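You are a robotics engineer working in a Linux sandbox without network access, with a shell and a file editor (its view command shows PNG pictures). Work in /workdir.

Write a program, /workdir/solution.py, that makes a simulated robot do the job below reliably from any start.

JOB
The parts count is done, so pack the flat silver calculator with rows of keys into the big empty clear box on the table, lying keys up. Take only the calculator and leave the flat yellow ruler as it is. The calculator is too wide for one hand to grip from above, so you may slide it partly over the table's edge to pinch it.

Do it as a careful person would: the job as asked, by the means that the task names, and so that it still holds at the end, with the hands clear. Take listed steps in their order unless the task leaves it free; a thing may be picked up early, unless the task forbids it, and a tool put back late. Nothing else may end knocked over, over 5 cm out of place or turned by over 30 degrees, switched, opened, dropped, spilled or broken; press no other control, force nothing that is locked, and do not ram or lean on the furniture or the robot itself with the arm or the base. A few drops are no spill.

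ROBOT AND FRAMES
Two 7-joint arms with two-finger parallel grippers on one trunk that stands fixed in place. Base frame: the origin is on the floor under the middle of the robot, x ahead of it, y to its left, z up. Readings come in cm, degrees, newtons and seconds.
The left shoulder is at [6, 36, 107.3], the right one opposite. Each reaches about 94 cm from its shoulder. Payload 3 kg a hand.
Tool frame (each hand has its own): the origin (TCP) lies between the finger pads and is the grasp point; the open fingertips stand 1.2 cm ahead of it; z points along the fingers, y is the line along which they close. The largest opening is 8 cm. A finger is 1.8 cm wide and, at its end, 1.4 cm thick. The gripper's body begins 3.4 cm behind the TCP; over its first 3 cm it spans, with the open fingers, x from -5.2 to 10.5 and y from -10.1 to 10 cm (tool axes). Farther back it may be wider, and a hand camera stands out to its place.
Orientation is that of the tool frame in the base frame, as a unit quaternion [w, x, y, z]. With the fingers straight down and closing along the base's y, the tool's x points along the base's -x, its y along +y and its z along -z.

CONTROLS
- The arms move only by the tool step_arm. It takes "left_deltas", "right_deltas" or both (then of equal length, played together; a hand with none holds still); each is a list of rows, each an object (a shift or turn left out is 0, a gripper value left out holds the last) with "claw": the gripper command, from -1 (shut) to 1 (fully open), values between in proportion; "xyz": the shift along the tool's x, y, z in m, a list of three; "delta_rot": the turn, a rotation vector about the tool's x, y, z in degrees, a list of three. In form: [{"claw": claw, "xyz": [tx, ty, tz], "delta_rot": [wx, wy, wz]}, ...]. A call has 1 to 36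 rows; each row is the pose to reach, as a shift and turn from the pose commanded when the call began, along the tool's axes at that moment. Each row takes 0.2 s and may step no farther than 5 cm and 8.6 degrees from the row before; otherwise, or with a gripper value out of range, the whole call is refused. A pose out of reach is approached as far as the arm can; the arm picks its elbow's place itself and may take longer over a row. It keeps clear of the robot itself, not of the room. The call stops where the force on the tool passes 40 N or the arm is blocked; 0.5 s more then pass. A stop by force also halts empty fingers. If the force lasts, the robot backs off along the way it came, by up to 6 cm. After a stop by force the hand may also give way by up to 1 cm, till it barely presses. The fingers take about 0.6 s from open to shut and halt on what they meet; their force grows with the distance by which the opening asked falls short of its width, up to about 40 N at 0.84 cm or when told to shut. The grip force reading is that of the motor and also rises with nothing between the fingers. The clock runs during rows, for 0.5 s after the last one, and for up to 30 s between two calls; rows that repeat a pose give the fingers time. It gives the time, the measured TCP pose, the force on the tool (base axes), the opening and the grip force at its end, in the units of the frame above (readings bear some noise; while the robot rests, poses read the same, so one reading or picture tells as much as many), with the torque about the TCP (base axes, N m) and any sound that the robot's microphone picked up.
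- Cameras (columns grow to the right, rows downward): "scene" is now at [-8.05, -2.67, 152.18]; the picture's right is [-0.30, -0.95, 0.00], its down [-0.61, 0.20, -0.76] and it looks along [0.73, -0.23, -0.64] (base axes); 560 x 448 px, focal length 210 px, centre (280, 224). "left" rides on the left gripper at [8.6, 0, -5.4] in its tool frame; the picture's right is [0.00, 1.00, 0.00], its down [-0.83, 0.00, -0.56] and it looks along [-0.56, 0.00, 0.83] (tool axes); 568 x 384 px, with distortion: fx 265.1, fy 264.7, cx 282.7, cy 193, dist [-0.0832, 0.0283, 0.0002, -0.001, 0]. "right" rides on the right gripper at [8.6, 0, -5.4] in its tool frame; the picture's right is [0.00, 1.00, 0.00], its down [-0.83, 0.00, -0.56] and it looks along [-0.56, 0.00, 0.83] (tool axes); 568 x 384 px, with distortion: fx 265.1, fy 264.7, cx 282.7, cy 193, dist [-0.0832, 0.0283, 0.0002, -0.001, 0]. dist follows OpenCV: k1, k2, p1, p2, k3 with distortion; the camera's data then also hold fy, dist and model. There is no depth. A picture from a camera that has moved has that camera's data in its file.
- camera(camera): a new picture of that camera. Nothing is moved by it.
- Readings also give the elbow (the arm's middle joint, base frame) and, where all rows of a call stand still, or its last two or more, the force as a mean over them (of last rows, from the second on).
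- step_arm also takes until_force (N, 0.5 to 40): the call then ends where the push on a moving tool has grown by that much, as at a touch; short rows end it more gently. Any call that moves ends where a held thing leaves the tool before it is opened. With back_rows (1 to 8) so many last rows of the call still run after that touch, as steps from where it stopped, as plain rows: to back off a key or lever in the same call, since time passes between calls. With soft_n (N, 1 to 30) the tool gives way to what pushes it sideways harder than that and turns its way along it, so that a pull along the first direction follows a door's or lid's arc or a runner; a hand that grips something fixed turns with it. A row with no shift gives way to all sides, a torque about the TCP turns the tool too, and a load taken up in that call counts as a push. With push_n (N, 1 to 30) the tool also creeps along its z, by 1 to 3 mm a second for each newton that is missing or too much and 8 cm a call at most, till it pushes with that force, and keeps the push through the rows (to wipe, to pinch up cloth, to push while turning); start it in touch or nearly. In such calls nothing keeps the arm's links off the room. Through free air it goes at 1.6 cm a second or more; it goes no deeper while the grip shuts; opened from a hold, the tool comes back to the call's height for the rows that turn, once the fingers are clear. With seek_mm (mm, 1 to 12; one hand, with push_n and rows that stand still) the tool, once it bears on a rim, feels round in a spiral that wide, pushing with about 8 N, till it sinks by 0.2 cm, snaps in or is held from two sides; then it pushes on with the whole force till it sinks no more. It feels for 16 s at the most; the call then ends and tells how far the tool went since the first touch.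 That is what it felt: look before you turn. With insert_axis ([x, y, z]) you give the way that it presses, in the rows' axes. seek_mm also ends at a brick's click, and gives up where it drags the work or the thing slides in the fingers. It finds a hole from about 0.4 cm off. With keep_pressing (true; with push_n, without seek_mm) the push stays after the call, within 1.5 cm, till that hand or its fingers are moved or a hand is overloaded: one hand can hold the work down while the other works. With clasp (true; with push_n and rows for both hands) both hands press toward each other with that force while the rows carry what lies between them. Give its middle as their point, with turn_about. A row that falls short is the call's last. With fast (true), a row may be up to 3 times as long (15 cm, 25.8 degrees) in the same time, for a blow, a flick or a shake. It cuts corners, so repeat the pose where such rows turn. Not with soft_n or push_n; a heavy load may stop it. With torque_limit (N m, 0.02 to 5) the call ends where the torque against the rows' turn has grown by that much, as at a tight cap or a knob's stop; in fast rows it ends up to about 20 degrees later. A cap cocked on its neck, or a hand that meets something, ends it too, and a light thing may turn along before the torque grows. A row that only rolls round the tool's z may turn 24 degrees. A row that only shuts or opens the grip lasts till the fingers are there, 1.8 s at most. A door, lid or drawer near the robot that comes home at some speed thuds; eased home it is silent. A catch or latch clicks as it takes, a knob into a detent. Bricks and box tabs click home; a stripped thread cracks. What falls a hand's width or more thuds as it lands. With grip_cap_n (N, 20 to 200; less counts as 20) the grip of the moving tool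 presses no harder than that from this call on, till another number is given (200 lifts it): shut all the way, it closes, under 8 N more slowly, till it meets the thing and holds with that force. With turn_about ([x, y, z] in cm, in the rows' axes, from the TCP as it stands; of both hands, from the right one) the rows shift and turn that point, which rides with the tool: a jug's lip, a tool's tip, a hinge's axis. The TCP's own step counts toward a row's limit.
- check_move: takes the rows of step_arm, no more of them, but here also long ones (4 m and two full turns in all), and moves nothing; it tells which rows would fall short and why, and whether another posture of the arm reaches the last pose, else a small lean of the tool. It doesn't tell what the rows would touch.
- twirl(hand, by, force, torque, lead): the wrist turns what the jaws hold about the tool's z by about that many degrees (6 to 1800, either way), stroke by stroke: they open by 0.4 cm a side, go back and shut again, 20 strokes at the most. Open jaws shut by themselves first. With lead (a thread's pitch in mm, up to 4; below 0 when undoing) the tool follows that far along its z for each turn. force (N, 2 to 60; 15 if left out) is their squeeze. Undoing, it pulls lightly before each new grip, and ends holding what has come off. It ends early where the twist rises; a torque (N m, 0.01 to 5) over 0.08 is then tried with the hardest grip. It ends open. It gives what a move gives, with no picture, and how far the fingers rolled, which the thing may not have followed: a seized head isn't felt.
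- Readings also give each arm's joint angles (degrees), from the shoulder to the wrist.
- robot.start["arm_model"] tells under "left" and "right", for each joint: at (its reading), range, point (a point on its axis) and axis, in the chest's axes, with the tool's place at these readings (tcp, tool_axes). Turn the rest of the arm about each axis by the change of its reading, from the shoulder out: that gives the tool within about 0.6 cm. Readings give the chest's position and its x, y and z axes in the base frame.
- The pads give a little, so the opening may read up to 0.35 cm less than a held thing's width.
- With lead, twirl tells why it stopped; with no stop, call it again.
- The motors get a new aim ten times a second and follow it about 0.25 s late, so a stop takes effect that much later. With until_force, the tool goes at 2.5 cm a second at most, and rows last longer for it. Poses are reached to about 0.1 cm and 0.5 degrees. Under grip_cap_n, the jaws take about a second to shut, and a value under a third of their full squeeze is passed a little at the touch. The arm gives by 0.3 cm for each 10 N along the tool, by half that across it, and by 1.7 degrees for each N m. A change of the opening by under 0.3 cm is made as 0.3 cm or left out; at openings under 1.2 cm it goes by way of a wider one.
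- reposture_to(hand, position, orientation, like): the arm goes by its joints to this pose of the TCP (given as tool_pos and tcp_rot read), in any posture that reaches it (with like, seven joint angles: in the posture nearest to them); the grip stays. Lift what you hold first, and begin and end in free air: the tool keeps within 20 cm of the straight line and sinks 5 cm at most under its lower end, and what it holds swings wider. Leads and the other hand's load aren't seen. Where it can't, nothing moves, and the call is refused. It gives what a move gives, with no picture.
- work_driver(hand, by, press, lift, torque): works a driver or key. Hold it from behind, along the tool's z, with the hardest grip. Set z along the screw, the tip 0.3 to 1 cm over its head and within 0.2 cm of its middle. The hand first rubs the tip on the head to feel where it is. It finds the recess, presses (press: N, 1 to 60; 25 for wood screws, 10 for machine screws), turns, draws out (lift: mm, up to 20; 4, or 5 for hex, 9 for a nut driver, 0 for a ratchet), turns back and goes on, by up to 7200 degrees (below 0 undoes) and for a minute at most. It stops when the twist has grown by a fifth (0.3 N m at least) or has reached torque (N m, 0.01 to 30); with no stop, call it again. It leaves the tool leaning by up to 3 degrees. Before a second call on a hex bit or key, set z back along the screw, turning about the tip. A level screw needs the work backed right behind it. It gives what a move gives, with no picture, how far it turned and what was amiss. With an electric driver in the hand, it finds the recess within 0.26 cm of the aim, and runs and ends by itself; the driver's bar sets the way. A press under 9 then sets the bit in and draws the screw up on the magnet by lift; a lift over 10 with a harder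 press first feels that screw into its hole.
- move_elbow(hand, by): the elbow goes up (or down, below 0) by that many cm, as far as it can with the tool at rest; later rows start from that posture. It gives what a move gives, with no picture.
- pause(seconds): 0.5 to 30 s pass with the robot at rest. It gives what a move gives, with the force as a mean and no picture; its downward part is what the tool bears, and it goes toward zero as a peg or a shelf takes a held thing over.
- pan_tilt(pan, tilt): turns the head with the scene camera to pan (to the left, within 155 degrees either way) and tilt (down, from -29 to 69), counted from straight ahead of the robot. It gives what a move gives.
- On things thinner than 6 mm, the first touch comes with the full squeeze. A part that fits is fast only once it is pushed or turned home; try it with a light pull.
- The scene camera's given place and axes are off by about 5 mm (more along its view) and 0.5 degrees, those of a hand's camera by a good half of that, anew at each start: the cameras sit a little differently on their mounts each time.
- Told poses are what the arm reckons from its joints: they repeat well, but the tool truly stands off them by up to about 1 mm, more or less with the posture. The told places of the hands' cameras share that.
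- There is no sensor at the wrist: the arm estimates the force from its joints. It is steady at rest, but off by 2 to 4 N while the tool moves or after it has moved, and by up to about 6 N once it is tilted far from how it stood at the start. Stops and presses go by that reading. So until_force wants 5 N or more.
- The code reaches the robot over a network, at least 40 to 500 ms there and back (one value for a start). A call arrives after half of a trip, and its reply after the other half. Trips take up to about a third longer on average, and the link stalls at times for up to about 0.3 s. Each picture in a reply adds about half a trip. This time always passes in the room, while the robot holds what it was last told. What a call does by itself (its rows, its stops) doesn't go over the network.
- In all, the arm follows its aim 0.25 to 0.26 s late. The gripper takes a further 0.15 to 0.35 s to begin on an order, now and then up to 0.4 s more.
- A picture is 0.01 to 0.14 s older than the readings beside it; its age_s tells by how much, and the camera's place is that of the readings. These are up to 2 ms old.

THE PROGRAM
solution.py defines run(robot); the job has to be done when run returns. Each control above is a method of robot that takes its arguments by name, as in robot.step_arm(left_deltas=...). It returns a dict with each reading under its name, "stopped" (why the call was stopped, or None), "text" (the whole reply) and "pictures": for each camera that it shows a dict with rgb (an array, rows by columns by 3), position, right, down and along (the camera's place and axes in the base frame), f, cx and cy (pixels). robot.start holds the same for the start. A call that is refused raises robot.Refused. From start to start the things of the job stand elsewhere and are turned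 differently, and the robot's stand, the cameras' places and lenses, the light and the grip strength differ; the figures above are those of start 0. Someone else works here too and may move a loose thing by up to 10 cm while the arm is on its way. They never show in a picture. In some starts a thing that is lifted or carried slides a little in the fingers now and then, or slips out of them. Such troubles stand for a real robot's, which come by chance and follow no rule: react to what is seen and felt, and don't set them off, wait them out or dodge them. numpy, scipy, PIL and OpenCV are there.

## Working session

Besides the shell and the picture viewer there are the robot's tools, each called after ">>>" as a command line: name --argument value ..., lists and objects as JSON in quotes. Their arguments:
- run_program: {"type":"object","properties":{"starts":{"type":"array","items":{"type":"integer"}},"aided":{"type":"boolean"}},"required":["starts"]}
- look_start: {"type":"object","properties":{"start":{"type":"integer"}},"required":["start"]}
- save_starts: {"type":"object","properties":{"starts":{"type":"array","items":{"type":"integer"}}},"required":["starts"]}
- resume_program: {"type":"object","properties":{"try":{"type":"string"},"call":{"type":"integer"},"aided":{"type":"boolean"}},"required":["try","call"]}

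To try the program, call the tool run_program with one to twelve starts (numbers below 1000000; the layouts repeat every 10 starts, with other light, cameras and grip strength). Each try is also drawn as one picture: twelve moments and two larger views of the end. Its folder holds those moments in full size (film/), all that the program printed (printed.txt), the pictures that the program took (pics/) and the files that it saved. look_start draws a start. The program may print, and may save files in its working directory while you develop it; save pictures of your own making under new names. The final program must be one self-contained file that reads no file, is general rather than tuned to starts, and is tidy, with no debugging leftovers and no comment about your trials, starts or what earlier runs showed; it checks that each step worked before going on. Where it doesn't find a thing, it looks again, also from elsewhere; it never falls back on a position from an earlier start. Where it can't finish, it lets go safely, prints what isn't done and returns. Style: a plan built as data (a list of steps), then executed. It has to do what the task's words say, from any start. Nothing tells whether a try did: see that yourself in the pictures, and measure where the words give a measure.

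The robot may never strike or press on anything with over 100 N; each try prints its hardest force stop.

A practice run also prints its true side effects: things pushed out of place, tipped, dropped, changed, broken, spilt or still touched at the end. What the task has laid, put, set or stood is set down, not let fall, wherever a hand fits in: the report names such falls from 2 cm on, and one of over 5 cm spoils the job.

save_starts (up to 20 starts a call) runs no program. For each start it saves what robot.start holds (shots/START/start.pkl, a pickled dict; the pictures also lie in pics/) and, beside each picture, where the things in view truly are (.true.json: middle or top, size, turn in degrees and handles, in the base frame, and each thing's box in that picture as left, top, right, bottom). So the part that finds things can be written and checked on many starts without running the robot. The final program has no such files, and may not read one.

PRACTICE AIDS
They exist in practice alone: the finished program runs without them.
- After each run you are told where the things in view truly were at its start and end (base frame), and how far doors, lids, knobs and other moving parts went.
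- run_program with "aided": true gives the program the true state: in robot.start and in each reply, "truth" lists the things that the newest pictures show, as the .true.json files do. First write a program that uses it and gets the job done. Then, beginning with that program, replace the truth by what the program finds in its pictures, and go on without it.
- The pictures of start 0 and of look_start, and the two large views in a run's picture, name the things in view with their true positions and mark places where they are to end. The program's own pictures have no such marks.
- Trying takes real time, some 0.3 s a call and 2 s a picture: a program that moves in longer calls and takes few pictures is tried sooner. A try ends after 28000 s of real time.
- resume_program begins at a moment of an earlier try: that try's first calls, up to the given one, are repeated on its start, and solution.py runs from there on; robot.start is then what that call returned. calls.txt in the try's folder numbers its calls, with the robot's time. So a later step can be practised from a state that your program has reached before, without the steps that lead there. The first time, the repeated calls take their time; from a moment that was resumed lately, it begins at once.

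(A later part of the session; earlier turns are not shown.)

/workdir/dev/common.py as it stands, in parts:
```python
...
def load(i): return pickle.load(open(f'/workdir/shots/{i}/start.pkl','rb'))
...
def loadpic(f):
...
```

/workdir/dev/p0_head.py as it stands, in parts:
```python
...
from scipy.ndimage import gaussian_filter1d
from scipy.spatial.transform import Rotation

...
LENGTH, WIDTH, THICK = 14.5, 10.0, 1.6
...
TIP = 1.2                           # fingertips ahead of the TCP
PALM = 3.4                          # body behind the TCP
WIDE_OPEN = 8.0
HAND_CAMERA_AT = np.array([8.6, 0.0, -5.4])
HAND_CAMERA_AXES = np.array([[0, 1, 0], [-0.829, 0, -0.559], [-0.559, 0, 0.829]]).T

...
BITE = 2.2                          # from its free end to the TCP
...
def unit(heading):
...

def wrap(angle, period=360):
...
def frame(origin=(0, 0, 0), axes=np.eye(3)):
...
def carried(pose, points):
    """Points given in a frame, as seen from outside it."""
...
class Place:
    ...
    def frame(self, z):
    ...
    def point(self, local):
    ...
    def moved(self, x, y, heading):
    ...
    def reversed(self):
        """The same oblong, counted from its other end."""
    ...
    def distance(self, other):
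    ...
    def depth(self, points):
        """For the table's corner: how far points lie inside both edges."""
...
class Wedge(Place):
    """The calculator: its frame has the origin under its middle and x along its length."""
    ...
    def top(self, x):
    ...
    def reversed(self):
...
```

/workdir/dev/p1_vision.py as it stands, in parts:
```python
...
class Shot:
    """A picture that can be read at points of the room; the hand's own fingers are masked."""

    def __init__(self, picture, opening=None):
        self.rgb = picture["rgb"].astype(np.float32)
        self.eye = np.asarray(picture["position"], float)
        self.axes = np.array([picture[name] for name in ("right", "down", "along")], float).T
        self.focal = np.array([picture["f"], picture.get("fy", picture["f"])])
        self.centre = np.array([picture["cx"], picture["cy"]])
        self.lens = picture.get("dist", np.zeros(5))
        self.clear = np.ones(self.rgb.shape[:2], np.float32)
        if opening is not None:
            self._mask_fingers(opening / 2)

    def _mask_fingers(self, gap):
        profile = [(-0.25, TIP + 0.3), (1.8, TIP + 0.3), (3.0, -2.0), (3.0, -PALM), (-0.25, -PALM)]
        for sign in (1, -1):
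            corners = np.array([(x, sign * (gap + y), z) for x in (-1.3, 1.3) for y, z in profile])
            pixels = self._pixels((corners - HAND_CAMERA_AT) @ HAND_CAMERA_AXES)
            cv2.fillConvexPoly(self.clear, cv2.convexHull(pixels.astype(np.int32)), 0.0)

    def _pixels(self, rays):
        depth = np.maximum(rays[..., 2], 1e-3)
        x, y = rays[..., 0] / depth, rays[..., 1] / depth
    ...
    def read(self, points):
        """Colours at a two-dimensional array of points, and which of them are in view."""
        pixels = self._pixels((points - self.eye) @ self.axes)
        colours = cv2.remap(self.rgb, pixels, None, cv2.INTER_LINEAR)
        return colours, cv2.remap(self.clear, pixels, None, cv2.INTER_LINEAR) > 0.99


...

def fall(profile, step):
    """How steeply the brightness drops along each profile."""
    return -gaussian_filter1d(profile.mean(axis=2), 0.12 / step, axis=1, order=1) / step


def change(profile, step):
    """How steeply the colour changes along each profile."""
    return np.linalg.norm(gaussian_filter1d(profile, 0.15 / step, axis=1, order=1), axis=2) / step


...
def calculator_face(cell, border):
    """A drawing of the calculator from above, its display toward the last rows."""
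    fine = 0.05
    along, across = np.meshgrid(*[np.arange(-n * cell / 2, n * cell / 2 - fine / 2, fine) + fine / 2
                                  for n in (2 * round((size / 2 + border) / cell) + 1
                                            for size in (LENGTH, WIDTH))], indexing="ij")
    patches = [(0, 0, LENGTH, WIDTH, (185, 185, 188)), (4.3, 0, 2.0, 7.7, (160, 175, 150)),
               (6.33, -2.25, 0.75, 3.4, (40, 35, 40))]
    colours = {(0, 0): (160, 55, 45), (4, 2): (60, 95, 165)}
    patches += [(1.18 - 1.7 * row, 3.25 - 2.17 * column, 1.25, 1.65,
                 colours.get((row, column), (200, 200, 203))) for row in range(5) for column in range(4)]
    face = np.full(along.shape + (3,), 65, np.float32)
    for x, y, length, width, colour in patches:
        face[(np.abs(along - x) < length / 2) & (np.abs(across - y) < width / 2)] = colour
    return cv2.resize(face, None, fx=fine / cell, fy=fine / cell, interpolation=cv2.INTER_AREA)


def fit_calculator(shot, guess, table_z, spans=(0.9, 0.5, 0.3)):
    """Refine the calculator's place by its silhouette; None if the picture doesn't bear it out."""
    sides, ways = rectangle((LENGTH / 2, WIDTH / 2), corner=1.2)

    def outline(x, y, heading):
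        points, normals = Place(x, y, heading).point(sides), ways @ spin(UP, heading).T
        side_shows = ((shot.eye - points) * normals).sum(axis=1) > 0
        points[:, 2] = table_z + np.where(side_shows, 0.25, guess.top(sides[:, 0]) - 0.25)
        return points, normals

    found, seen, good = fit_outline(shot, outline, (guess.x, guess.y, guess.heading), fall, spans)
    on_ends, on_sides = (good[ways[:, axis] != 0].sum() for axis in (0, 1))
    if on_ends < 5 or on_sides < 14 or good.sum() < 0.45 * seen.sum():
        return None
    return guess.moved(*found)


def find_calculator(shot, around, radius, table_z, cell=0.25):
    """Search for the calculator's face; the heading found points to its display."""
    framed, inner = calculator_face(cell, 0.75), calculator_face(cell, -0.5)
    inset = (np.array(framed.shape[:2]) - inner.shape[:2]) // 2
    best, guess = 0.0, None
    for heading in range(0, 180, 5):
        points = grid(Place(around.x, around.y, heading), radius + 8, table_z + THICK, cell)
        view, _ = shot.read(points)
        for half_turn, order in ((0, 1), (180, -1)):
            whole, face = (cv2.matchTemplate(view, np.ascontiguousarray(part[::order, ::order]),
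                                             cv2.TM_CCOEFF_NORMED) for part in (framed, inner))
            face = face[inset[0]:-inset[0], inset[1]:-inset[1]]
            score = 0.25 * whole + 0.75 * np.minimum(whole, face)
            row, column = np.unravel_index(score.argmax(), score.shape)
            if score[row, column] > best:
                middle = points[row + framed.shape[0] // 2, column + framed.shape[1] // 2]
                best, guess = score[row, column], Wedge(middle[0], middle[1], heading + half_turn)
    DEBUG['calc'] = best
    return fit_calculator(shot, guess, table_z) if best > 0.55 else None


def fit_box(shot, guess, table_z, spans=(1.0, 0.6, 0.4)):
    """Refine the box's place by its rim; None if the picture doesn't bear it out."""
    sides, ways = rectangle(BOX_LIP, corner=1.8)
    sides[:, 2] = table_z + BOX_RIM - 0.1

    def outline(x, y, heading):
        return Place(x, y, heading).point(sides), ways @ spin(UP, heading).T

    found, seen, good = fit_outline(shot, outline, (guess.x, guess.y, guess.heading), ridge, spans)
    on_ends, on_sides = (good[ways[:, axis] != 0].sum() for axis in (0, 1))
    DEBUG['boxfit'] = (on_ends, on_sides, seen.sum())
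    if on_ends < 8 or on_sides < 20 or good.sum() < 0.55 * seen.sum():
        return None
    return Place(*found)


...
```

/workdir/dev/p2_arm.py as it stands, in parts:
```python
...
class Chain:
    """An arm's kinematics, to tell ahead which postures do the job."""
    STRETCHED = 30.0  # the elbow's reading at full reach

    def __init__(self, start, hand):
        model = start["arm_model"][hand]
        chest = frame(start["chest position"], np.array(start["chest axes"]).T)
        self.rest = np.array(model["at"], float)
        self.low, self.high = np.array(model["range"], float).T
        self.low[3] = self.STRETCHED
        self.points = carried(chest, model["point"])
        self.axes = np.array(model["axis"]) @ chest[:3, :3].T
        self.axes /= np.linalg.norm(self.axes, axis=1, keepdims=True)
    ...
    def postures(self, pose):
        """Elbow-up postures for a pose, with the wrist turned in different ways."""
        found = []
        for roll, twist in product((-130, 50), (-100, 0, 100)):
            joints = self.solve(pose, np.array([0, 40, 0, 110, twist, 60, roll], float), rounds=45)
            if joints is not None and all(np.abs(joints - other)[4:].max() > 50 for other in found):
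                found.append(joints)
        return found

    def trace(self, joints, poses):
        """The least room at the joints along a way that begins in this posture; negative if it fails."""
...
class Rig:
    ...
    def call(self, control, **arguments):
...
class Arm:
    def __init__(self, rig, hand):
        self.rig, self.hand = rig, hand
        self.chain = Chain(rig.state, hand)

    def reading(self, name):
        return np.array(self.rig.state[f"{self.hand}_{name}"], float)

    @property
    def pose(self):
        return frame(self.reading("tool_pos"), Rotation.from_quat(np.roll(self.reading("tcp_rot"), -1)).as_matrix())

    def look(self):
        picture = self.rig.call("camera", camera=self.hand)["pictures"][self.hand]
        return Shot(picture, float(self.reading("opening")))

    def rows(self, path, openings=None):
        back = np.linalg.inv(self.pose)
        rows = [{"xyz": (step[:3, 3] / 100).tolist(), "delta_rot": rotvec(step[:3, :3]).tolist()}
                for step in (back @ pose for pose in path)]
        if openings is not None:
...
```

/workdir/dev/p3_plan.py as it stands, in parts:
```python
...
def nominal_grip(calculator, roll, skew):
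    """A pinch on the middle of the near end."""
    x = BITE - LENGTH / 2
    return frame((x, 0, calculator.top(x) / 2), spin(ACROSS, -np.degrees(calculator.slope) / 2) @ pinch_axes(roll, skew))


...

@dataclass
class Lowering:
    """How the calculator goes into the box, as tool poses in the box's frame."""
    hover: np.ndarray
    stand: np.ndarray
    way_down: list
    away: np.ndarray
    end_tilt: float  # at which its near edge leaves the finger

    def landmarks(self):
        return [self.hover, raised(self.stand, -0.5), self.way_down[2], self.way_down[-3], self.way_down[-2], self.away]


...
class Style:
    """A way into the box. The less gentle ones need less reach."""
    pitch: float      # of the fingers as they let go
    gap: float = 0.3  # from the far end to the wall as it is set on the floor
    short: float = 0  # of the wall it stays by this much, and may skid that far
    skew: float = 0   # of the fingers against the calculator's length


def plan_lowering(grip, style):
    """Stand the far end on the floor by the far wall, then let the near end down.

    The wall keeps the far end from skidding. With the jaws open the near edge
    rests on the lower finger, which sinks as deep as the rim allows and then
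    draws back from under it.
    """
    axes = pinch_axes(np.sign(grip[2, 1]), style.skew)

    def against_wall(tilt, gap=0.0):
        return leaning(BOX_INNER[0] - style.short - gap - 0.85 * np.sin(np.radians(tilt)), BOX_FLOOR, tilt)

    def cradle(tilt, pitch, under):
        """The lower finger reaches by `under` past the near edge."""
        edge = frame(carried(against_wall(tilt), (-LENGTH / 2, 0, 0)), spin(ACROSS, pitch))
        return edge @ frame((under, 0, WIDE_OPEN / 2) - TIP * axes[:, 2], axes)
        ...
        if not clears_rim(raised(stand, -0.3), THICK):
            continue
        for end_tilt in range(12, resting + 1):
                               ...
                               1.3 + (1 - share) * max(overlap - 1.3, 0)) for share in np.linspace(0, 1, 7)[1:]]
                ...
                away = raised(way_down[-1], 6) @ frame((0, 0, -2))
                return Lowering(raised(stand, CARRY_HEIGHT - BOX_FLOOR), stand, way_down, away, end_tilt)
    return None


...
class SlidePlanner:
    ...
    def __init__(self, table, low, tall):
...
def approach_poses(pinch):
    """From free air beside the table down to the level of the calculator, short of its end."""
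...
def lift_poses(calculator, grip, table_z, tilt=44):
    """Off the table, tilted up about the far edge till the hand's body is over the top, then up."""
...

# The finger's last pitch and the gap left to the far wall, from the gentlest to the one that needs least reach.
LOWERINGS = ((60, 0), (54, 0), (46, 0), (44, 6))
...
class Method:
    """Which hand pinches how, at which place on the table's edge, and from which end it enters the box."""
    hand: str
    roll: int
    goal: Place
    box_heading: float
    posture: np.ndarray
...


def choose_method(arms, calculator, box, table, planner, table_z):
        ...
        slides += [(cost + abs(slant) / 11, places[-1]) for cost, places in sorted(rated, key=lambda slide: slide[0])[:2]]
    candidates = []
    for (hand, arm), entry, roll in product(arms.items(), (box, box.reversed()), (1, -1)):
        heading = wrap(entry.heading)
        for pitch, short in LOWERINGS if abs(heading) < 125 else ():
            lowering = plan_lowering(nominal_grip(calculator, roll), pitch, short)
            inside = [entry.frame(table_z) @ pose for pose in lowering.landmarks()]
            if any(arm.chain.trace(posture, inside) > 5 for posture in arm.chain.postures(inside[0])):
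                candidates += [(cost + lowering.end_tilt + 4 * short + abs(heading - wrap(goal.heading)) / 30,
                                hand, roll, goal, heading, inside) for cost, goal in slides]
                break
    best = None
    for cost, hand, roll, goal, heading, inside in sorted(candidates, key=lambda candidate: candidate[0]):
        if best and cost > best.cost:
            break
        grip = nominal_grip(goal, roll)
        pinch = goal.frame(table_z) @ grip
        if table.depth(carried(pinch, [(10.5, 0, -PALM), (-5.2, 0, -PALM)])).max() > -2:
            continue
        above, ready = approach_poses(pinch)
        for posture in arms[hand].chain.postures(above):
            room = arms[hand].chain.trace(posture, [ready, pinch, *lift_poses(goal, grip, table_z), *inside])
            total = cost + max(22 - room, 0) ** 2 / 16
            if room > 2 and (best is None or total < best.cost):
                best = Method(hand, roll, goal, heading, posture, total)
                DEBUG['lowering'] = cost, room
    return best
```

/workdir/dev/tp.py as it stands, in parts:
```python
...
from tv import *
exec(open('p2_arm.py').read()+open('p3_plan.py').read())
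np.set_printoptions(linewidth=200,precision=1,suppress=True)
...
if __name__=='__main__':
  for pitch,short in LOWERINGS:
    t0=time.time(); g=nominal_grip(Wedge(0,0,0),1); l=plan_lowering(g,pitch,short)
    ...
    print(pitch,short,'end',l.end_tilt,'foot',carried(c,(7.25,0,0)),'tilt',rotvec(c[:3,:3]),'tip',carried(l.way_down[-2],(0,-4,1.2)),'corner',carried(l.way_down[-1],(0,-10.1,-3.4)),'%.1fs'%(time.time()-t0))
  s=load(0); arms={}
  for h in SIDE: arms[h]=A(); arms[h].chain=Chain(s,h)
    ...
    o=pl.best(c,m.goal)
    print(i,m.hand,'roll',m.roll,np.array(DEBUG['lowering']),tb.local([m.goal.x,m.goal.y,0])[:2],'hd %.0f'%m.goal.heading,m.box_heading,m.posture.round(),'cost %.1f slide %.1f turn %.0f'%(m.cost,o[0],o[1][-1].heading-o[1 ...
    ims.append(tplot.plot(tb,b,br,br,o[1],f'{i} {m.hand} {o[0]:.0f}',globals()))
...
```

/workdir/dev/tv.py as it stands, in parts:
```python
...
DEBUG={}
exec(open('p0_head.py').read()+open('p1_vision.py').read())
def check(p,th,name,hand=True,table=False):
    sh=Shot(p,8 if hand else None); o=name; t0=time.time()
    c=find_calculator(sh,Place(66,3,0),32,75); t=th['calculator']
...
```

View /workdir/dev/m.png

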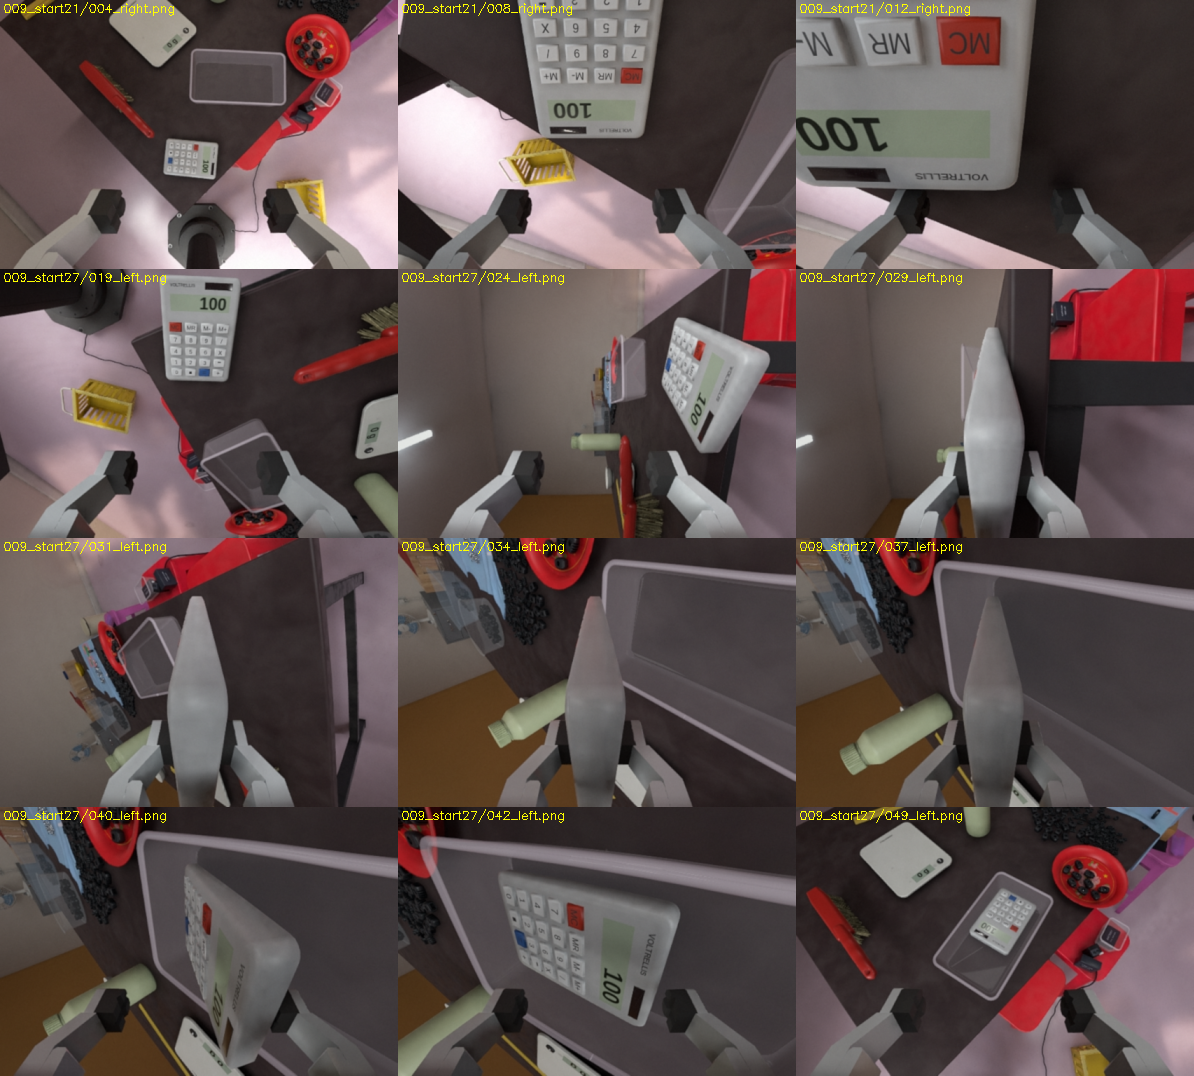

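```bash
cd /workdir/dev; python3 - <<'EOF'
s=open('p1_vision.py').read()
s=s.replace('''        if opening is not None:
            self._mask_fingers(opening / 2)

    def _mask_fingers(self, gap):
        profile = [(-0.25, TIP + 0.3), (1.8, TIP + 0.3), (3.0, -2.0), (3.0, -PALM), (-0.25, -PALM)]
        for sign in (1, -1):
            corners = np.array([(x, sign * (gap + y), z) for x in (-1.3, 1.3) for y, z in profile])
            pixels = self._pixels((corners - HAND_CAMERA_AT) @ HAND_CAMERA_AXES)
            cv2.fillConvexPoly(self.clear, cv2.convexHull(pixels.astype(np.int32)), 0.0)

    def _pixels(self, rays):
''','''
    def hide(self, corners):
        """Leave out what lies behind a convex body."""
        cv2.fillConvexPoly(self.clear, cv2.convexHull(self.pixels(corners).astype(np.int32)), 0.0)

    def pixels(self, points):
        rays = (points - self.eye) @ self.axes
''')
s=s.replace("def __init__(self, picture, opening=None):","def __init__(self, picture):").replace("; the hand's own fingers are masked.",".")
s=s.replace("pixels = self._pixels((points - self.eye) @ self.axes)","pixels = self.pixels(points)")
s=s.replace('''def fit_calculator(''','''def face_match(shot, calculator, table_z, cell=0.25):
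    """How well the picture shows the calculator's face at this place, from -1 to 1."""
    drawing = calculator_face(cell, -0.5)
    ticks = [(np.arange(count) - count // 2) * cell * np.sign(calculator.slope) for count in drawing.shape[:2]]
    x, y = np.meshgrid(*ticks, indexing="ij")
    view, visible = shot.read(calculator.point(np.stack([x, y, table_z + calculator.top(x)], axis=-1)))
    if visible.mean() < 0.3:
        return 0.0
    seen, drawn = (cv2.GaussianBlur(image, (0, 0), 1)[visible] for image in (view, drawing))
    return np.corrcoef((seen - seen.mean(axis=0)).ravel(), (drawn - drawn.mean(axis=0)).ravel())[0, 1]


def fit_calculator(''')
s=s.replace('''    if on_ends < 5 or on_sides < 14 or good.sum() < 0.45 * seen.sum():
        return None
    return guess.moved(*found)''','''    found = guess.moved(*found)
    DEBUG['fit'] = int(on_ends), int(on_sides), int(seen.sum()), round(float(face_match(shot, found, table_z)), 2)
    if on_ends < 5 or on_sides < 14 or good.sum() < 0.45 * seen.sum() or face_match(shot, found, table_z) < 0.4:
        return None
    return found''')
s=s.replace("DEBUG['boxfit'] = (on_ends, on_sides, seen.sum())","DEBUG['boxfit'] = (int(on_ends), int(on_sides), int(seen.sum()))")
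open('p1_vision.py','w').write(s)

s=open('p2_arm.py').read()
s=s.replace('''        picture = self.rig.call("camera", camera=self.hand)["pictures"][self.hand]
        return Shot(picture, float(self.reading("opening")))
''','''        """A new picture from the hand's camera, with the fingers left out."""
        shot = Shot(self.rig.call("camera", camera=self.hand)["pictures"][self.hand])
        for sign in (1, -1):
            shot.hide(carried(self.pose, [(x, sign * (self.opening / 2 + y), z) for x in (-1.3, 1.3) for y, z in FINGER]))
        return shot
''')
s=s.replace('''    def look(self):''','''    @property
    def opening(self):
        return float(self.reading("opening"))

    def look(self):''')
s=s.replace('''        found = []
        for roll, twist''','''        if np.linalg.norm(carried(pose, (0, 0, -self.HAND)) - self.points[0]) > self.ARM:
            return []
        found = []
        for roll, twist''')
s=s.replace('''    STRETCHED = 30.0  # the elbow's reading at full reach
''','''    STRETCHED = 30.0         # the elbow's reading at full reach
    ARM, HAND = 81.0, 21.0   # the most from shoulder to wrist, and from there to the TCP
''')
open('p2_arm.py','w').write(s)

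s=open('p0_head.py').read()
s=s.replace("WIDE_OPEN = 8.0\n","WIDE_OPEN = 8.0\nFINGER = ((-0.25, 1.5), (1.8, 1.5), (3.0, -2.0), (3.0, -PALM), (-0.25, -PALM))  # y and z, from its pad\n")
open('p0_head.py','w').write(s)

s=open('p3_plan.py').read()
s=s.replace('''    """A pinch on the middle of the near end."""
    x = BITE - LENGTH / 2
''','''    """A pinch on the middle of the near end; a skewed hand can't take as deep a bite."""
    x = BITE - skew / 22 - LENGTH / 2
''')
s=s.replace('''    skew: float = 0   # of the fingers against the calculator's length
''','''

STYLES = (Style(60), Style(54, gap=1.2), Style(46, gap=2.0), Style(46, gap=0, short=6))
SKEWS = (0, 15, 25)  # of the fingers against the calculator's length; they too save reach
''')
s=s.replace("def plan_lowering(grip, style):","def plan_lowering(grip, style, skew):").replace("style.skew","skew")
a=s.index("# The finger's last pitch"); b=s.index("@dataclass\nclass Method")
s=s[:a]+'''def reachable_lowering(chain, grip, skew, box, postures=None):
    """The gentlest lowering that an arm can follow, in the base frame; box is the box's frame."""
    for style in STYLES:
        lowering = plan_lowering(grip, style, skew)
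        if lowering:
            way = [box @ pose for pose in lowering.landmarks()]
            if any(chain.trace(joints, way) > 5 for joints in postures or chain.postures(way[0])):
                return lowering
    return None


'''+s[b:]
s=s.replace("    roll: int\n","    roll: int\n    skew: float\n")
s=s.replace('''    end_tilt: float  # at which its near edge leaves the finger
''','''    roughness: float  # the tilt at which its near edge leaves the finger, and more for a skid
''').replace("stand, way_down, away, end_tilt)","stand, way_down, away, end_tilt + 2 * style.short)")
a=s.index("    candidates = []")
s=s[:a]+'''    candidates = []
    for (hand, arm), entry, roll, skew in product(arms.items(), (box, box.reversed()), (1, -1), SKEWS):
        heading = wrap(entry.heading)
        if abs(heading) < 125:
            lowering = reachable_lowering(arm.chain, nominal_grip(calculator, roll, skew), skew, entry.frame(table_z))
            if lowering:
                inside = [entry.frame(table_z) @ pose for pose in lowering.landmarks()]
                candidates += [(cost + lowering.roughness + skew / 2 + abs(heading - wrap(goal.heading)) / 30,
                                hand, roll, skew, goal, heading, inside) for cost, goal in slides]
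    best = None
    for cost, hand, roll, skew, goal, heading, inside in sorted(candidates, key=lambda candidate: candidate[0]):
        if best and cost > best.cost:
            break
        grip = nominal_grip(goal, roll, skew)
        pinch = goal.frame(table_z) @ grip
        if table.depth(carried(pinch, [(10.5, 0, -PALM), (-5.2, 0, -PALM)])).max() > -2:
            continue
        above, ready = approach_poses(pinch)
        for posture in arms[hand].chain.postures(above):
            room = arms[hand].chain.trace(posture, [ready, pinch, *lift_poses(goal, grip, table_z), *inside])
            total = cost + max(22 - room, 0) ** 2 / 16
            if room > 2 and (best is None or total < best.cost):
                best = Method(hand, roll, skew, goal, heading, posture, total)
                DEBUG['lowering'] = cost, room
    return best
'''
open('p3_plan.py','w').write(s)
s=open('tp.py').read()
a=s.index("  for pitch,short"); b=s.index("  s=load(0)")
s=s[:a]+s[b:]
s=s.replace("'roll',m.roll,","'roll',m.roll,m.skew,")
open('tp.py','w').write(s)
s=open('tv.py').read()
s=s.replace("Shot(p,8 if hand else None)","Shot(p)")
open('tv.py','w').write(s)
EOF
python3 tp.py
cat > tq.py <<'EOF'
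from tv import *
def W(x,y,h): return Wedge(x,y,h)
R='/workdir/runs/'
for f,g in (('009_start21/pics/008_right',W(59,4.7,265)),('009_start21/pics/012_right',W(59,4.7,265)),('009_start21/pics/012_right',W(55.8,8.7,264)),
  ('009_start24/pics/008_right',W(64.8,5.7,-44)),('009_start24/pics/011_right',W(64.8,5.7,-44)),('009_start24/pics/018_right',W(60.9,6,66)),('009_start24/pics/025_right',W(60.9,6,66)),
  ('009_start27/pics/009_left',W(57.8,11.4,81)),('009_start27/pics/013_left',W(57.8,11.4,81)),('009_start27/pics/019_left',W(55.2,15.9,112)),('009_start27/pics/024_left',W(55.2,15.9,112)),('009_start27/pics/049_left',W(82.7,-7,148)),('009_start27/pics/042_left',W(82.7,-7,148))):
    sh=Shot(loadpic(R+f+'.png')); z=75.4 if g.x>80 else 75
    r=fit_calculator(sh,g,z); print(f[9:],DEBUG['fit'],r and np.round([r.x-g.x,r.y-g.y,r.heading-g.heading],2), 'shifted',[round(face_match(sh,g.moved(g.x+dx,g.y+dy,g.heading),z),2) for dx,dy in((1,0),(0,1),(-1,0),(0,-1),(2,2))])
EOF
python3 tq.py
```

```text
0 right roll 1 0 [39.5 30.1] [25.   2.5] hd 427 45.0 [-13.  19.  12. 127. 105.  74. -59.] cost 39.5 slide 24.8 turn 100 [ 0.2  1.2  6.3  1.9 18.1] 1.5s
1 right roll 1 0 [21.  23.5] [16.   2.5] hd 427 88.0 [-10.   6.  17. 151. 118.  78. -70.] cost 21.0 slide 6.3 turn 162 [ 1.8  2.4  5.3  2.5 24.2] 2.4s
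2 right roll 1 0 [19.8 21.3] [19.   2.5] hd 427 76.0 [ -7.   1.  17. 153. 120.  74. -68.] cost 19.8 slide 5.5 turn 106 [ 3.2  3.3  6.1  2.5 22. ] 2.2s
3 left roll -1 0 [42.6 18.9] [2.5 7. ] hd -67 -93.0 [-17.   3.   5. 155. 100.  87. -68.] cost 43.2 slide 27.8 turn -25 [ 2.   0.2  4.7  2.5 11.3] 1.7s
4 left roll -1 15 [22.5 11.5] [20.   2.6] hd 45 48.0 [  44.   29.   18.  117.  -96.   98. -126.] cost 29.3 slide 2.9 turn 89 [ 2.1  5.5  4.7  2.6 11.4] 2.1s
5 right roll 1 0 [20.7 17.4] [26.   2.6] hd 45 51.0 [-17.   3.  25. 154. 141.  72. -77.] cost 22.0 slide 8.5 turn 81 [ 1.6  1.8  7.9  2.2 17.3] 1.3s
6 right roll 1 0 [16.8 24.7] [19.   2.5] hd 67 65.0 [ -9.  19.  22. 132. 119.  70. -68.] cost 16.8 slide 2.7 turn -5 [ 4.9 10.   7.9  2.5 10.7] 1.8s
7 left roll -1 0 [18.7 18.3] [2.5 7. ] hd 293 -32.0 [-16.  -1.   4. 156. 100.  84. -65.] cost 19.5 slide 3.5 turn 32 [3.2 4.2 4.  2.5 8.5] 1.4s
8 right roll -1 0 [15.3 22.7] [2.5 9. ] hd -23 -26.0 [ 53.  35.  23. 109. -95. 105.  51.] cost 15.3 slide 1.2 turn -3 [7.7 7.2 7.9 2.5 4.7] 2.0s
9 left roll -1 15 [24.6 21.9] [8.  2.7] hd 45 59.0 [  48.   19.   29.  131.  -80.  105. -119.] cost 24.6 slide 4.6 turn -45 [ 8.2  2.8  4.4  2.7 18.2] 2.2s
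21/pics/008_right (16, 40, 56, 0.77) [-0.36 -0.02 -0.28] shifted [np.float64(0.19), np.float64(0.11), np.float64(0.64), np.float64(0.42), np.float64(0.13)]
21/pics/012_right (6, 24, 54, 0.17) None shifted [np.float64(0.27), np.float64(0.35), np.float64(0.28), np.float64(0.03), np.float64(0.22)]
21/pics/012_right (13, 13, 29, 0.74) None shifted [np.float64(0.2), np.float64(0.17), np.float64(0.64), np.float64(-0.05), np.float64(-0.11)]
24/pics/008_right (16, 21, 56, 0.35) None shifted [np.float64(0.06), np.float64(-0.15), np.float64(-0.06), np.float64(0.19), np.float64(-0.19)]
24/pics/011_right (14, 21, 54, 0.6) [-0.4  -0.16 -0.35] shifted [np.float64(0.34), np.float64(0.33), np.float64(0.56), np.float64(0.46), np.float64(0.04)]
24/pics/018_right (32, 50, 82, 0.88) [ 0.17  0.22 -0.47] shifted [np.float64(0.41), np.float64(0.51), np.float64(0.19), np.float64(0.09), np.float64(0.33)]
24/pics/025_right (22, 49, 82, 0.75) [ 0.49  0.48 -0.47] shifted [np.float64(0.43), np.float64(0.51), np.float64(0.18), np.float64(0.08), np.float64(0.32)]
27/pics/009_left (15, 38, 54, 0.78) [ 0.03  0.44 -0.5 ] shifted [np.float64(0.15), np.float64(0.45), np.float64(0.26), np.float64(0.15), np.float64(-0.08)]
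27/pics/013_left (10, 18, 51, 0.4) [ 0.28  0.45 -0.44] shifted [np.float64(0.15), np.float64(0.34), np.float64(0.19), np.float64(0.04), np.float64(-0.01)]
27/pics/019_left (16, 50, 66, 0.77) [-0.34  0.38 -0.35] shifted [np.float64(0.08), np.float64(0.33), np.float64(0.52), np.float64(0.09), np.float64(-0.08)]
27/pics/024_left (17, 50, 82, 0.84) [ 0.06 -0.2  -0.55] shifted [np.float64(0.4), np.float64(0.27), np.float64(0.25), np.float64(0.54), np.float64(0.17)]
27/pics/049_left (32, 50, 82, 0.69) [0.43 0.26 0.26] shifted [np.float64(0.33), np.float64(0.15), np.float64(0.04), np.float64(0.09), np.float64(0.01)]
27/pics/042_left (30, 25, 82, 0.86) [-0.04 -0.44  0.25] shifted [np.float64(0.2), np.float64(0.22), np.float64(0.42), np.float64(0.65), np.float64(0.07)]
```

```bash
cd /workdir/dev; cat > tq.py <<'EOF'
from tv import *
def W(x,y,h): return Wedge(x,y,h)
R='/workdir/runs/'; ims=[]
for f,g in (('009_start24/pics/008_right',W(64.64,5.43,-44.3)),('009_start24/pics/011_right',W(64.4,5.53,-44.2)),('009_start27/pics/013_left',W(58.08,11.85,80.6)),('009_start27/pics/009_left',W(57.83,11.84,80.5)),('009_start24/pics/018_right',W(61.07,6.22,65.5))):
    sh=Shot(loadpic(R+f+'.png')); cell=0.05
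    d=calculator_face(cell,1.0); t=[(np.arange(n)-n//2)*cell for n in d.shape[:2]]; x,y=np.meshgrid(*t,indexing='ij')
    v,vis=sh.read(g.point(np.stack([x,y,75+g.top(x)],-1))); ims.append(v)
ims.append(d)
cv2.imwrite('m.png',np.hstack(ims)[::-1,::-1,::-1].astype(np.uint8)[:,::1])
EOF
python3 tq.py
```

```text
(no output)
```

View /workdir/dev/m.png

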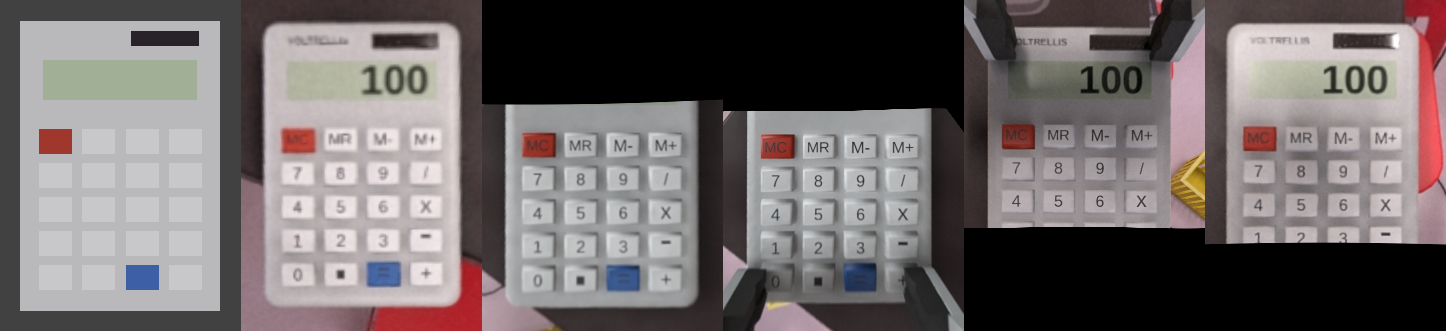

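```bash
cd /workdir/dev; python3 - <<'EOF'
s=open('p1_vision.py').read()
a=s.index("def face_match"); b=s.index("def find_calculator")
s=s[:a]+'''def fit_calculator(shot, guess, table_z, cell=0.125):
    """Refine the calculator's place by the pattern of its face; None if the picture doesn't bear it out."""
    drawing = calculator_face(cell, -0.5)
    ticks = [(np.arange(count) - count // 2) * cell * np.sign(guess.slope) for count in drawing.shape[:2]]
    x, y = np.meshgrid(*ticks, indexing="ij")
    face = np.stack([x, y, table_z + guess.top(x)], axis=-1)

    def pattern(image, visible):
        image = np.log(cv2.GaussianBlur(image, (0, 0), 0.25 / cell) + 20)[visible]
        image -= GREY * image.mean(axis=1, keepdims=True)
        return (image - image.mean(axis=0)).ravel()

    def mismatch(numbers):
        view, visible = shot.read(guess.moved(*numbers).point(face))
        visible = cv2.erode(visible.astype(np.uint8), np.ones((7, 7), np.uint8)) > 0
        return -np.corrcoef(pattern(view, visible), pattern(drawing, visible))[0, 1] if visible.mean() > 0.25 else 0.0

    simplex = np.array([guess.x, guess.y, guess.heading]) + [(0, 0, 0), (0.6, 0, 0), (0, 0.6, 0), (0, 0, 4)]
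    best = minimize(mismatch, simplex[0], method="Nelder-Mead",
                    options={"initial_simplex": simplex, "xatol": 0.03, "fatol": 1e-3})
    DEBUG['fit'] = round(-float(best.fun), 2)
    return guess.moved(*best.x) if -best.fun > 0.6 else None


'''+s[b:]
a=s.index("def fall("); b=s.index("def change(")
s=s[:a]+s[b:]
s=s.replace("fine = 0.05","fine = 0.025")
open('p1_vision.py','w').write(s)
s=open('p0_head.py').read()
s=s.replace("from scipy.spatial.transform","from scipy.optimize import minimize\nfrom scipy.spatial.transform")
open('p0_head.py','w').write(s)
EOF
cat > tq.py <<'EOF'
from tv import *
import tv
def W(x,y,h): return Wedge(x,y,h)
R='/workdir/runs/'
def shot(f,op):
    sh=Shot(loadpic(R+f+'.png')); A=sh.axes@HAND_CAMERA_AXES.T; pose=frame(sh.eye-A@HAND_CAMERA_AT,A)
    for sign in(1,-1): sh.hide(carried(pose,[(x,sign*(op/2+y),z) for x in(-1.3,1.3) for y,z in FINGER]))
    return sh
rng=np.random.default_rng(0)
for f,g in (('009_start21/pics/004_right',W(59,4.7,265)),('009_start21/pics/008_right',W(59,4.7,265)),('009_start21/pics/012_right',W(59,4.7,265)),('009_start21/pics/012_right',W(55.8,8.7,264)),
  ('009_start24/pics/004_right',W(64.8,5.7,-44)),('009_start24/pics/008_right',W(64.8,5.7,-44)),('009_start24/pics/011_right',W(64.8,5.7,-44)),('009_start24/pics/018_right',W(60.9,6,66)),('009_start24/pics/025_right',W(60.9,6,66)),
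  ('009_start27/pics/004_right',W(57.8,11.4,81)),('009_start27/pics/009_left',W(57.8,11.4,81)),('009_start27/pics/013_left',W(57.8,11.4,81)),('009_start27/pics/019_left',W(55.2,15.9,112)),('009_start27/pics/024_left',W(55.2,15.9,112)),('009_start27/pics/049_left',W(82.7,-7,148)),('009_start27/pics/042_left',W(82.7,-7,148))):
    sh=shot(f,7); z=75.4 if g.x>80 else 75; o=f[9:]
    for G in(0,0.6):
        tv.GREY=G; t0=time.time()
        r=fit_calculator(sh,g,z); o+=f" | {DEBUG['fit']} {r and np.round([r.x-g.x,r.y-g.y,r.heading-g.heading],2)} %.1fs"%(time.time()-t0)
        ok=0; worst=0
        for k in range(6):
            r2=fit_calculator(sh,g.moved(*(np.array([g.x,g.y,g.heading])+np.r_[unit(60*k)[:2]*1.3,rng.uniform(-6,6)])),z)
            if r and r2 and r2.distance(r)<0.15: ok+=1
            else: worst=max(worst,DEBUG['fit'])
        o+=f' conv {ok} false {worst}'
    print(o)
EOF
python3 tq.py
```

```text
21/pics/004_right | 0.89 [ 0.22  0.48 -0.44] 0.2s conv 5 false 0.6 | 0.92 [ 0.2   0.47 -0.39] 0.1s conv 6 false 0
21/pics/008_right | 0.86 [-0.33  0.12 -0.58] 0.1s conv 2 false 0.69 | 0.89 [-0.29  0.08 -1.32] 0.1s conv 4 false 0.74
21/pics/012_right | 0.41 None 0.1s conv 0 false 0.46 | 0.38 None 0.2s conv 0 false 0.38
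21/pics/012_right | 0.91 [-0.19 -0.03 -0.79] 0.1s conv 4 false 0.51 | 0.93 [-0.22 -0.02 -0.45] 0.1s conv 4 false 0.32
24/pics/004_right | 0.9 [-0.35  0.17 -0.96] 0.1s conv 3 false 0.59 | 0.92 [-0.34  0.14 -1.1 ] 0.1s conv 6 false 0
24/pics/008_right | 0.57 None 0.1s conv 0 false 0.57 | 0.66 [-0.14 -0.06 -0.63] 0.2s conv 3 false 0.61
24/pics/011_right | 0.71 [-0.25  0.14 -5.88] 0.2s conv 2 false 0.59 | 0.74 [-0.28  0.07 -6.24] 0.1s conv 3 false 0.62
24/pics/018_right | 0.9 [ 0.11  0.16 -0.66] 0.1s conv 5 false 0.22 | 0.92 [ 0.17  0.16 -1.02] 0.1s conv 6 false 0
24/pics/025_right | 0.81 [ 0.27  0.1  -1.64] 0.1s conv 6 false 0 | 0.85 [ 0.36  0.17 -1.91] 0.1s conv 6 false 0
27/pics/004_right | 0.88 [-0.18 -0.03 -0.56] 0.1s conv 5 false 0.57 | 0.9 [-0.17 -0.   -0.61] 0.1s conv 6 false 0
27/pics/009_left | 0.9 [ 0.05  0.28 -0.91] 0.1s conv 6 false 0 | 0.94 [ 0.05  0.3  -0.67] 0.1s conv 6 false 0
27/pics/013_left | 0.66 [ 0.12  0.32 -1.2 ] 0.1s conv 5 false 0.52 | 0.75 [ 0.13  0.37 -0.42] 0.1s conv 5 false 0.45
27/pics/019_left | 0.89 [-0.25  0.16 -0.96] 0.1s conv 5 false 0.12 | 0.91 [-0.22  0.21 -1.19] 0.1s conv 6 false 0
27/pics/024_left | 0.92 [ 0.14 -0.41 -0.02] 0.1s conv 4 false 0.47 | 0.92 [ 0.15 -0.41 -0.13] 0.1s conv 5 false 0.35
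27/pics/049_left | 0.73 [ 0.47  0.16 -0.4 ] 0.1s conv 4 false 0.5 | 0.82 [ 0.46  0.21 -0.35] 0.1s conv 4 false 0.49
27/pics/042_left | 0.88 [-0.   -0.45 -0.29] 0.1s conv 6 false 0 | 0.9 [-0.03 -0.39 -0.91] 0.1s conv 6 false 0
```

```bash
cd /workdir/dev; python3 - <<'EOF'
s=open('p1_vision.py').read()
a=s.index("def fit_calculator"); b=s.index("def find_calculator")
s=s[:a]+'''def pattern(image, visible, cell):
    """The key-sized patches of a picture, without lettering and shading; colour counts more than brightness."""
    image = np.log(cv2.morphologyEx(image, cv2.MORPH_CLOSE, np.ones((KC, KC), np.uint8)) + 20)
    image -= GREY * image.mean(axis=2, keepdims=True)
    weight = visible.astype(np.float32)
    fine, coarse = (cv2.GaussianBlur(image * weight[..., None], (0, 0), size / cell)[visible]
                    / cv2.GaussianBlur(weight, (0, 0), size / cell)[visible, None] for size in (0.2, CO))
    return (fine - coarse).ravel()


def fit_calculator(shot, guess, table_z, cell=0.2):
    """Refine the calculator's place by the pattern of its face; None if the picture doesn't bear it out."""
    drawing = calculator_face(cell, -0.5)
    ticks = [(np.arange(count) - count // 2) * cell * np.sign(guess.slope) for count in drawing.shape[:2]]
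    x, y = np.meshgrid(*ticks, indexing="ij")
    face = np.stack([x, y, table_z + guess.top(x)], axis=-1)

    def mismatch(numbers):
        view, visible = shot.read(guess.moved(*numbers).point(face))
        if visible.mean() < 0.25:
            return 0.0
        return -np.corrcoef(pattern(view, visible, cell), pattern(drawing, visible, cell))[0, 1]

    nearby = np.array([guess.x, guess.y, guess.heading]) + list(product(*[np.linspace(-1.4, 1.4, 5)] * 2, (-4, 4)))
    simplex = min(nearby, key=mismatch) + [(0, 0, 0), (0.4, 0, 0), (0, 0.4, 0), (0, 0, 4)]
    best = minimize(mismatch, simplex[0], method="Nelder-Mead",
                    options={"initial_simplex": simplex, "xatol": 0.02, "fatol": 1e-3})
    DEBUG['fit'] = round(-float(best.fun), 2)
    return guess.moved(*best.x) if -best.fun > 0.6 else None


'''+s[b:]
open('p1_vision.py','w').write(s)
s=open('tq.py').read()
s=s.replace("for G in(0,0.6):","for G,KC,CO in((0.5,3,1.2),(0.5,1,1.2),(0.0,3,1.2)):").replace("tv.GREY=G;","tv.GREY=G; tv.KC=KC; tv.CO=CO;").replace(""" %.1fs"%(time.time()-t0)""",'"').replace("' conv {ok} false {worst}'","' {ok} {worst}'")
open('tq.py','w').write(s)
EOF
time python3 tq.py
```

```text
21/pics/004_right | 0.9 [ 0.2   0.49 -0.94] 6 0 | 0.89 [ 0.18  0.44 -0.69] 6 0 | 0.88 [ 0.19  0.51 -0.79] 6 0
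21/pics/008_right | 0.85 [-0.31  0.06 -1.3 ] 6 0 | 0.84 [-0.29  0.04 -0.96] 6 0 | 0.81 [-0.3   0.13 -0.98] 6 0
21/pics/012_right | 0.18 None 0 0.31 | 0.17 None 0 0.28 | 0.23 None 0 0.39
21/pics/012_right | 0.96 [-0.2  -0.04 -0.41] 1 0.97 | 0.85 [-0.35 -0.01 -0.29] 6 0 | 0.96 [-0.19 -0.04 -0.46] 3 0.97
24/pics/004_right | 0.9 [-0.29  0.12 -0.8 ] 6 0 | 0.88 [-0.33  0.13 -1.21] 6 0 | 0.89 [-0.35  0.2  -1.34] 6 0
24/pics/008_right | 0.85 [-0.03 -0.05 -0.97] 6 0 | 0.78 [-0.04 -0.08 -1.15] 6 0 | 0.84 [-0.03 -0.05 -0.9 ] 6 0
24/pics/011_right | 0.8 [-0.24  0.12 -3.42] 6 0 | 0.68 [-0.33 -0.   -3.35] 5 0.68 | 0.77 [-0.24  0.12 -3.42] 6 0
24/pics/018_right | 0.91 [ 0.18  0.17 -0.91] 6 0 | 0.87 [ 0.18  0.18 -0.98] 6 0 | 0.89 [ 0.17  0.16 -0.86] 6 0
24/pics/025_right | 0.82 [ 0.35  0.16 -2.18] 6 0 | 0.77 [ 0.33  0.16 -1.98] 6 0 | 0.79 [ 0.32  0.15 -1.97] 6 0
27/pics/004_right | 0.87 [-0.2  -0.03 -0.73] 6 0 | 0.86 [-0.19  0.01 -0.63] 6 0 | 0.86 [-0.22 -0.06 -0.66] 6 0
27/pics/009_left | 0.91 [ 0.08  0.29 -0.72] 6 0 | 0.9 [ 0.06  0.32 -1.73] 6 0 | 0.88 [ 0.09  0.3  -0.78] 6 0
27/pics/013_left | 0.85 [ 0.2   0.3  -1.79] 3 0.85 | 0.8 [ 0.09  0.42 -0.04] 6 0 | 0.81 [ 0.22  0.4  -0.08] 6 0
27/pics/019_left | 0.89 [-0.23  0.2  -1.24] 6 0 | 0.85 [-0.23  0.21 -1.26] 6 0 | 0.88 [-0.25  0.17 -0.95] 6 0
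27/pics/024_left | 0.92 [ 0.15 -0.4   0.03] 6 0 | 0.87 [ 0.14 -0.38  0.05] 6 0 | 0.92 [ 0.15 -0.4   0.23] 6 0
27/pics/049_left | 0.82 [ 0.47  0.2  -0.18] 6 0 | 0.83 [ 0.47  0.18 -0.41] 6 0 | 0.77 [ 0.49  0.21 -0.06] 6 0
27/pics/042_left | 0.89 [-0.02 -0.41 -0.48] 6 0 | 0.83 [-0.05 -0.44 -0.53] 6 0 | 0.88 [-0.01 -0.41 -0.3 ] 6 0
real	0m46.215s
user	0m45.756s
sys	0m0.608s
```

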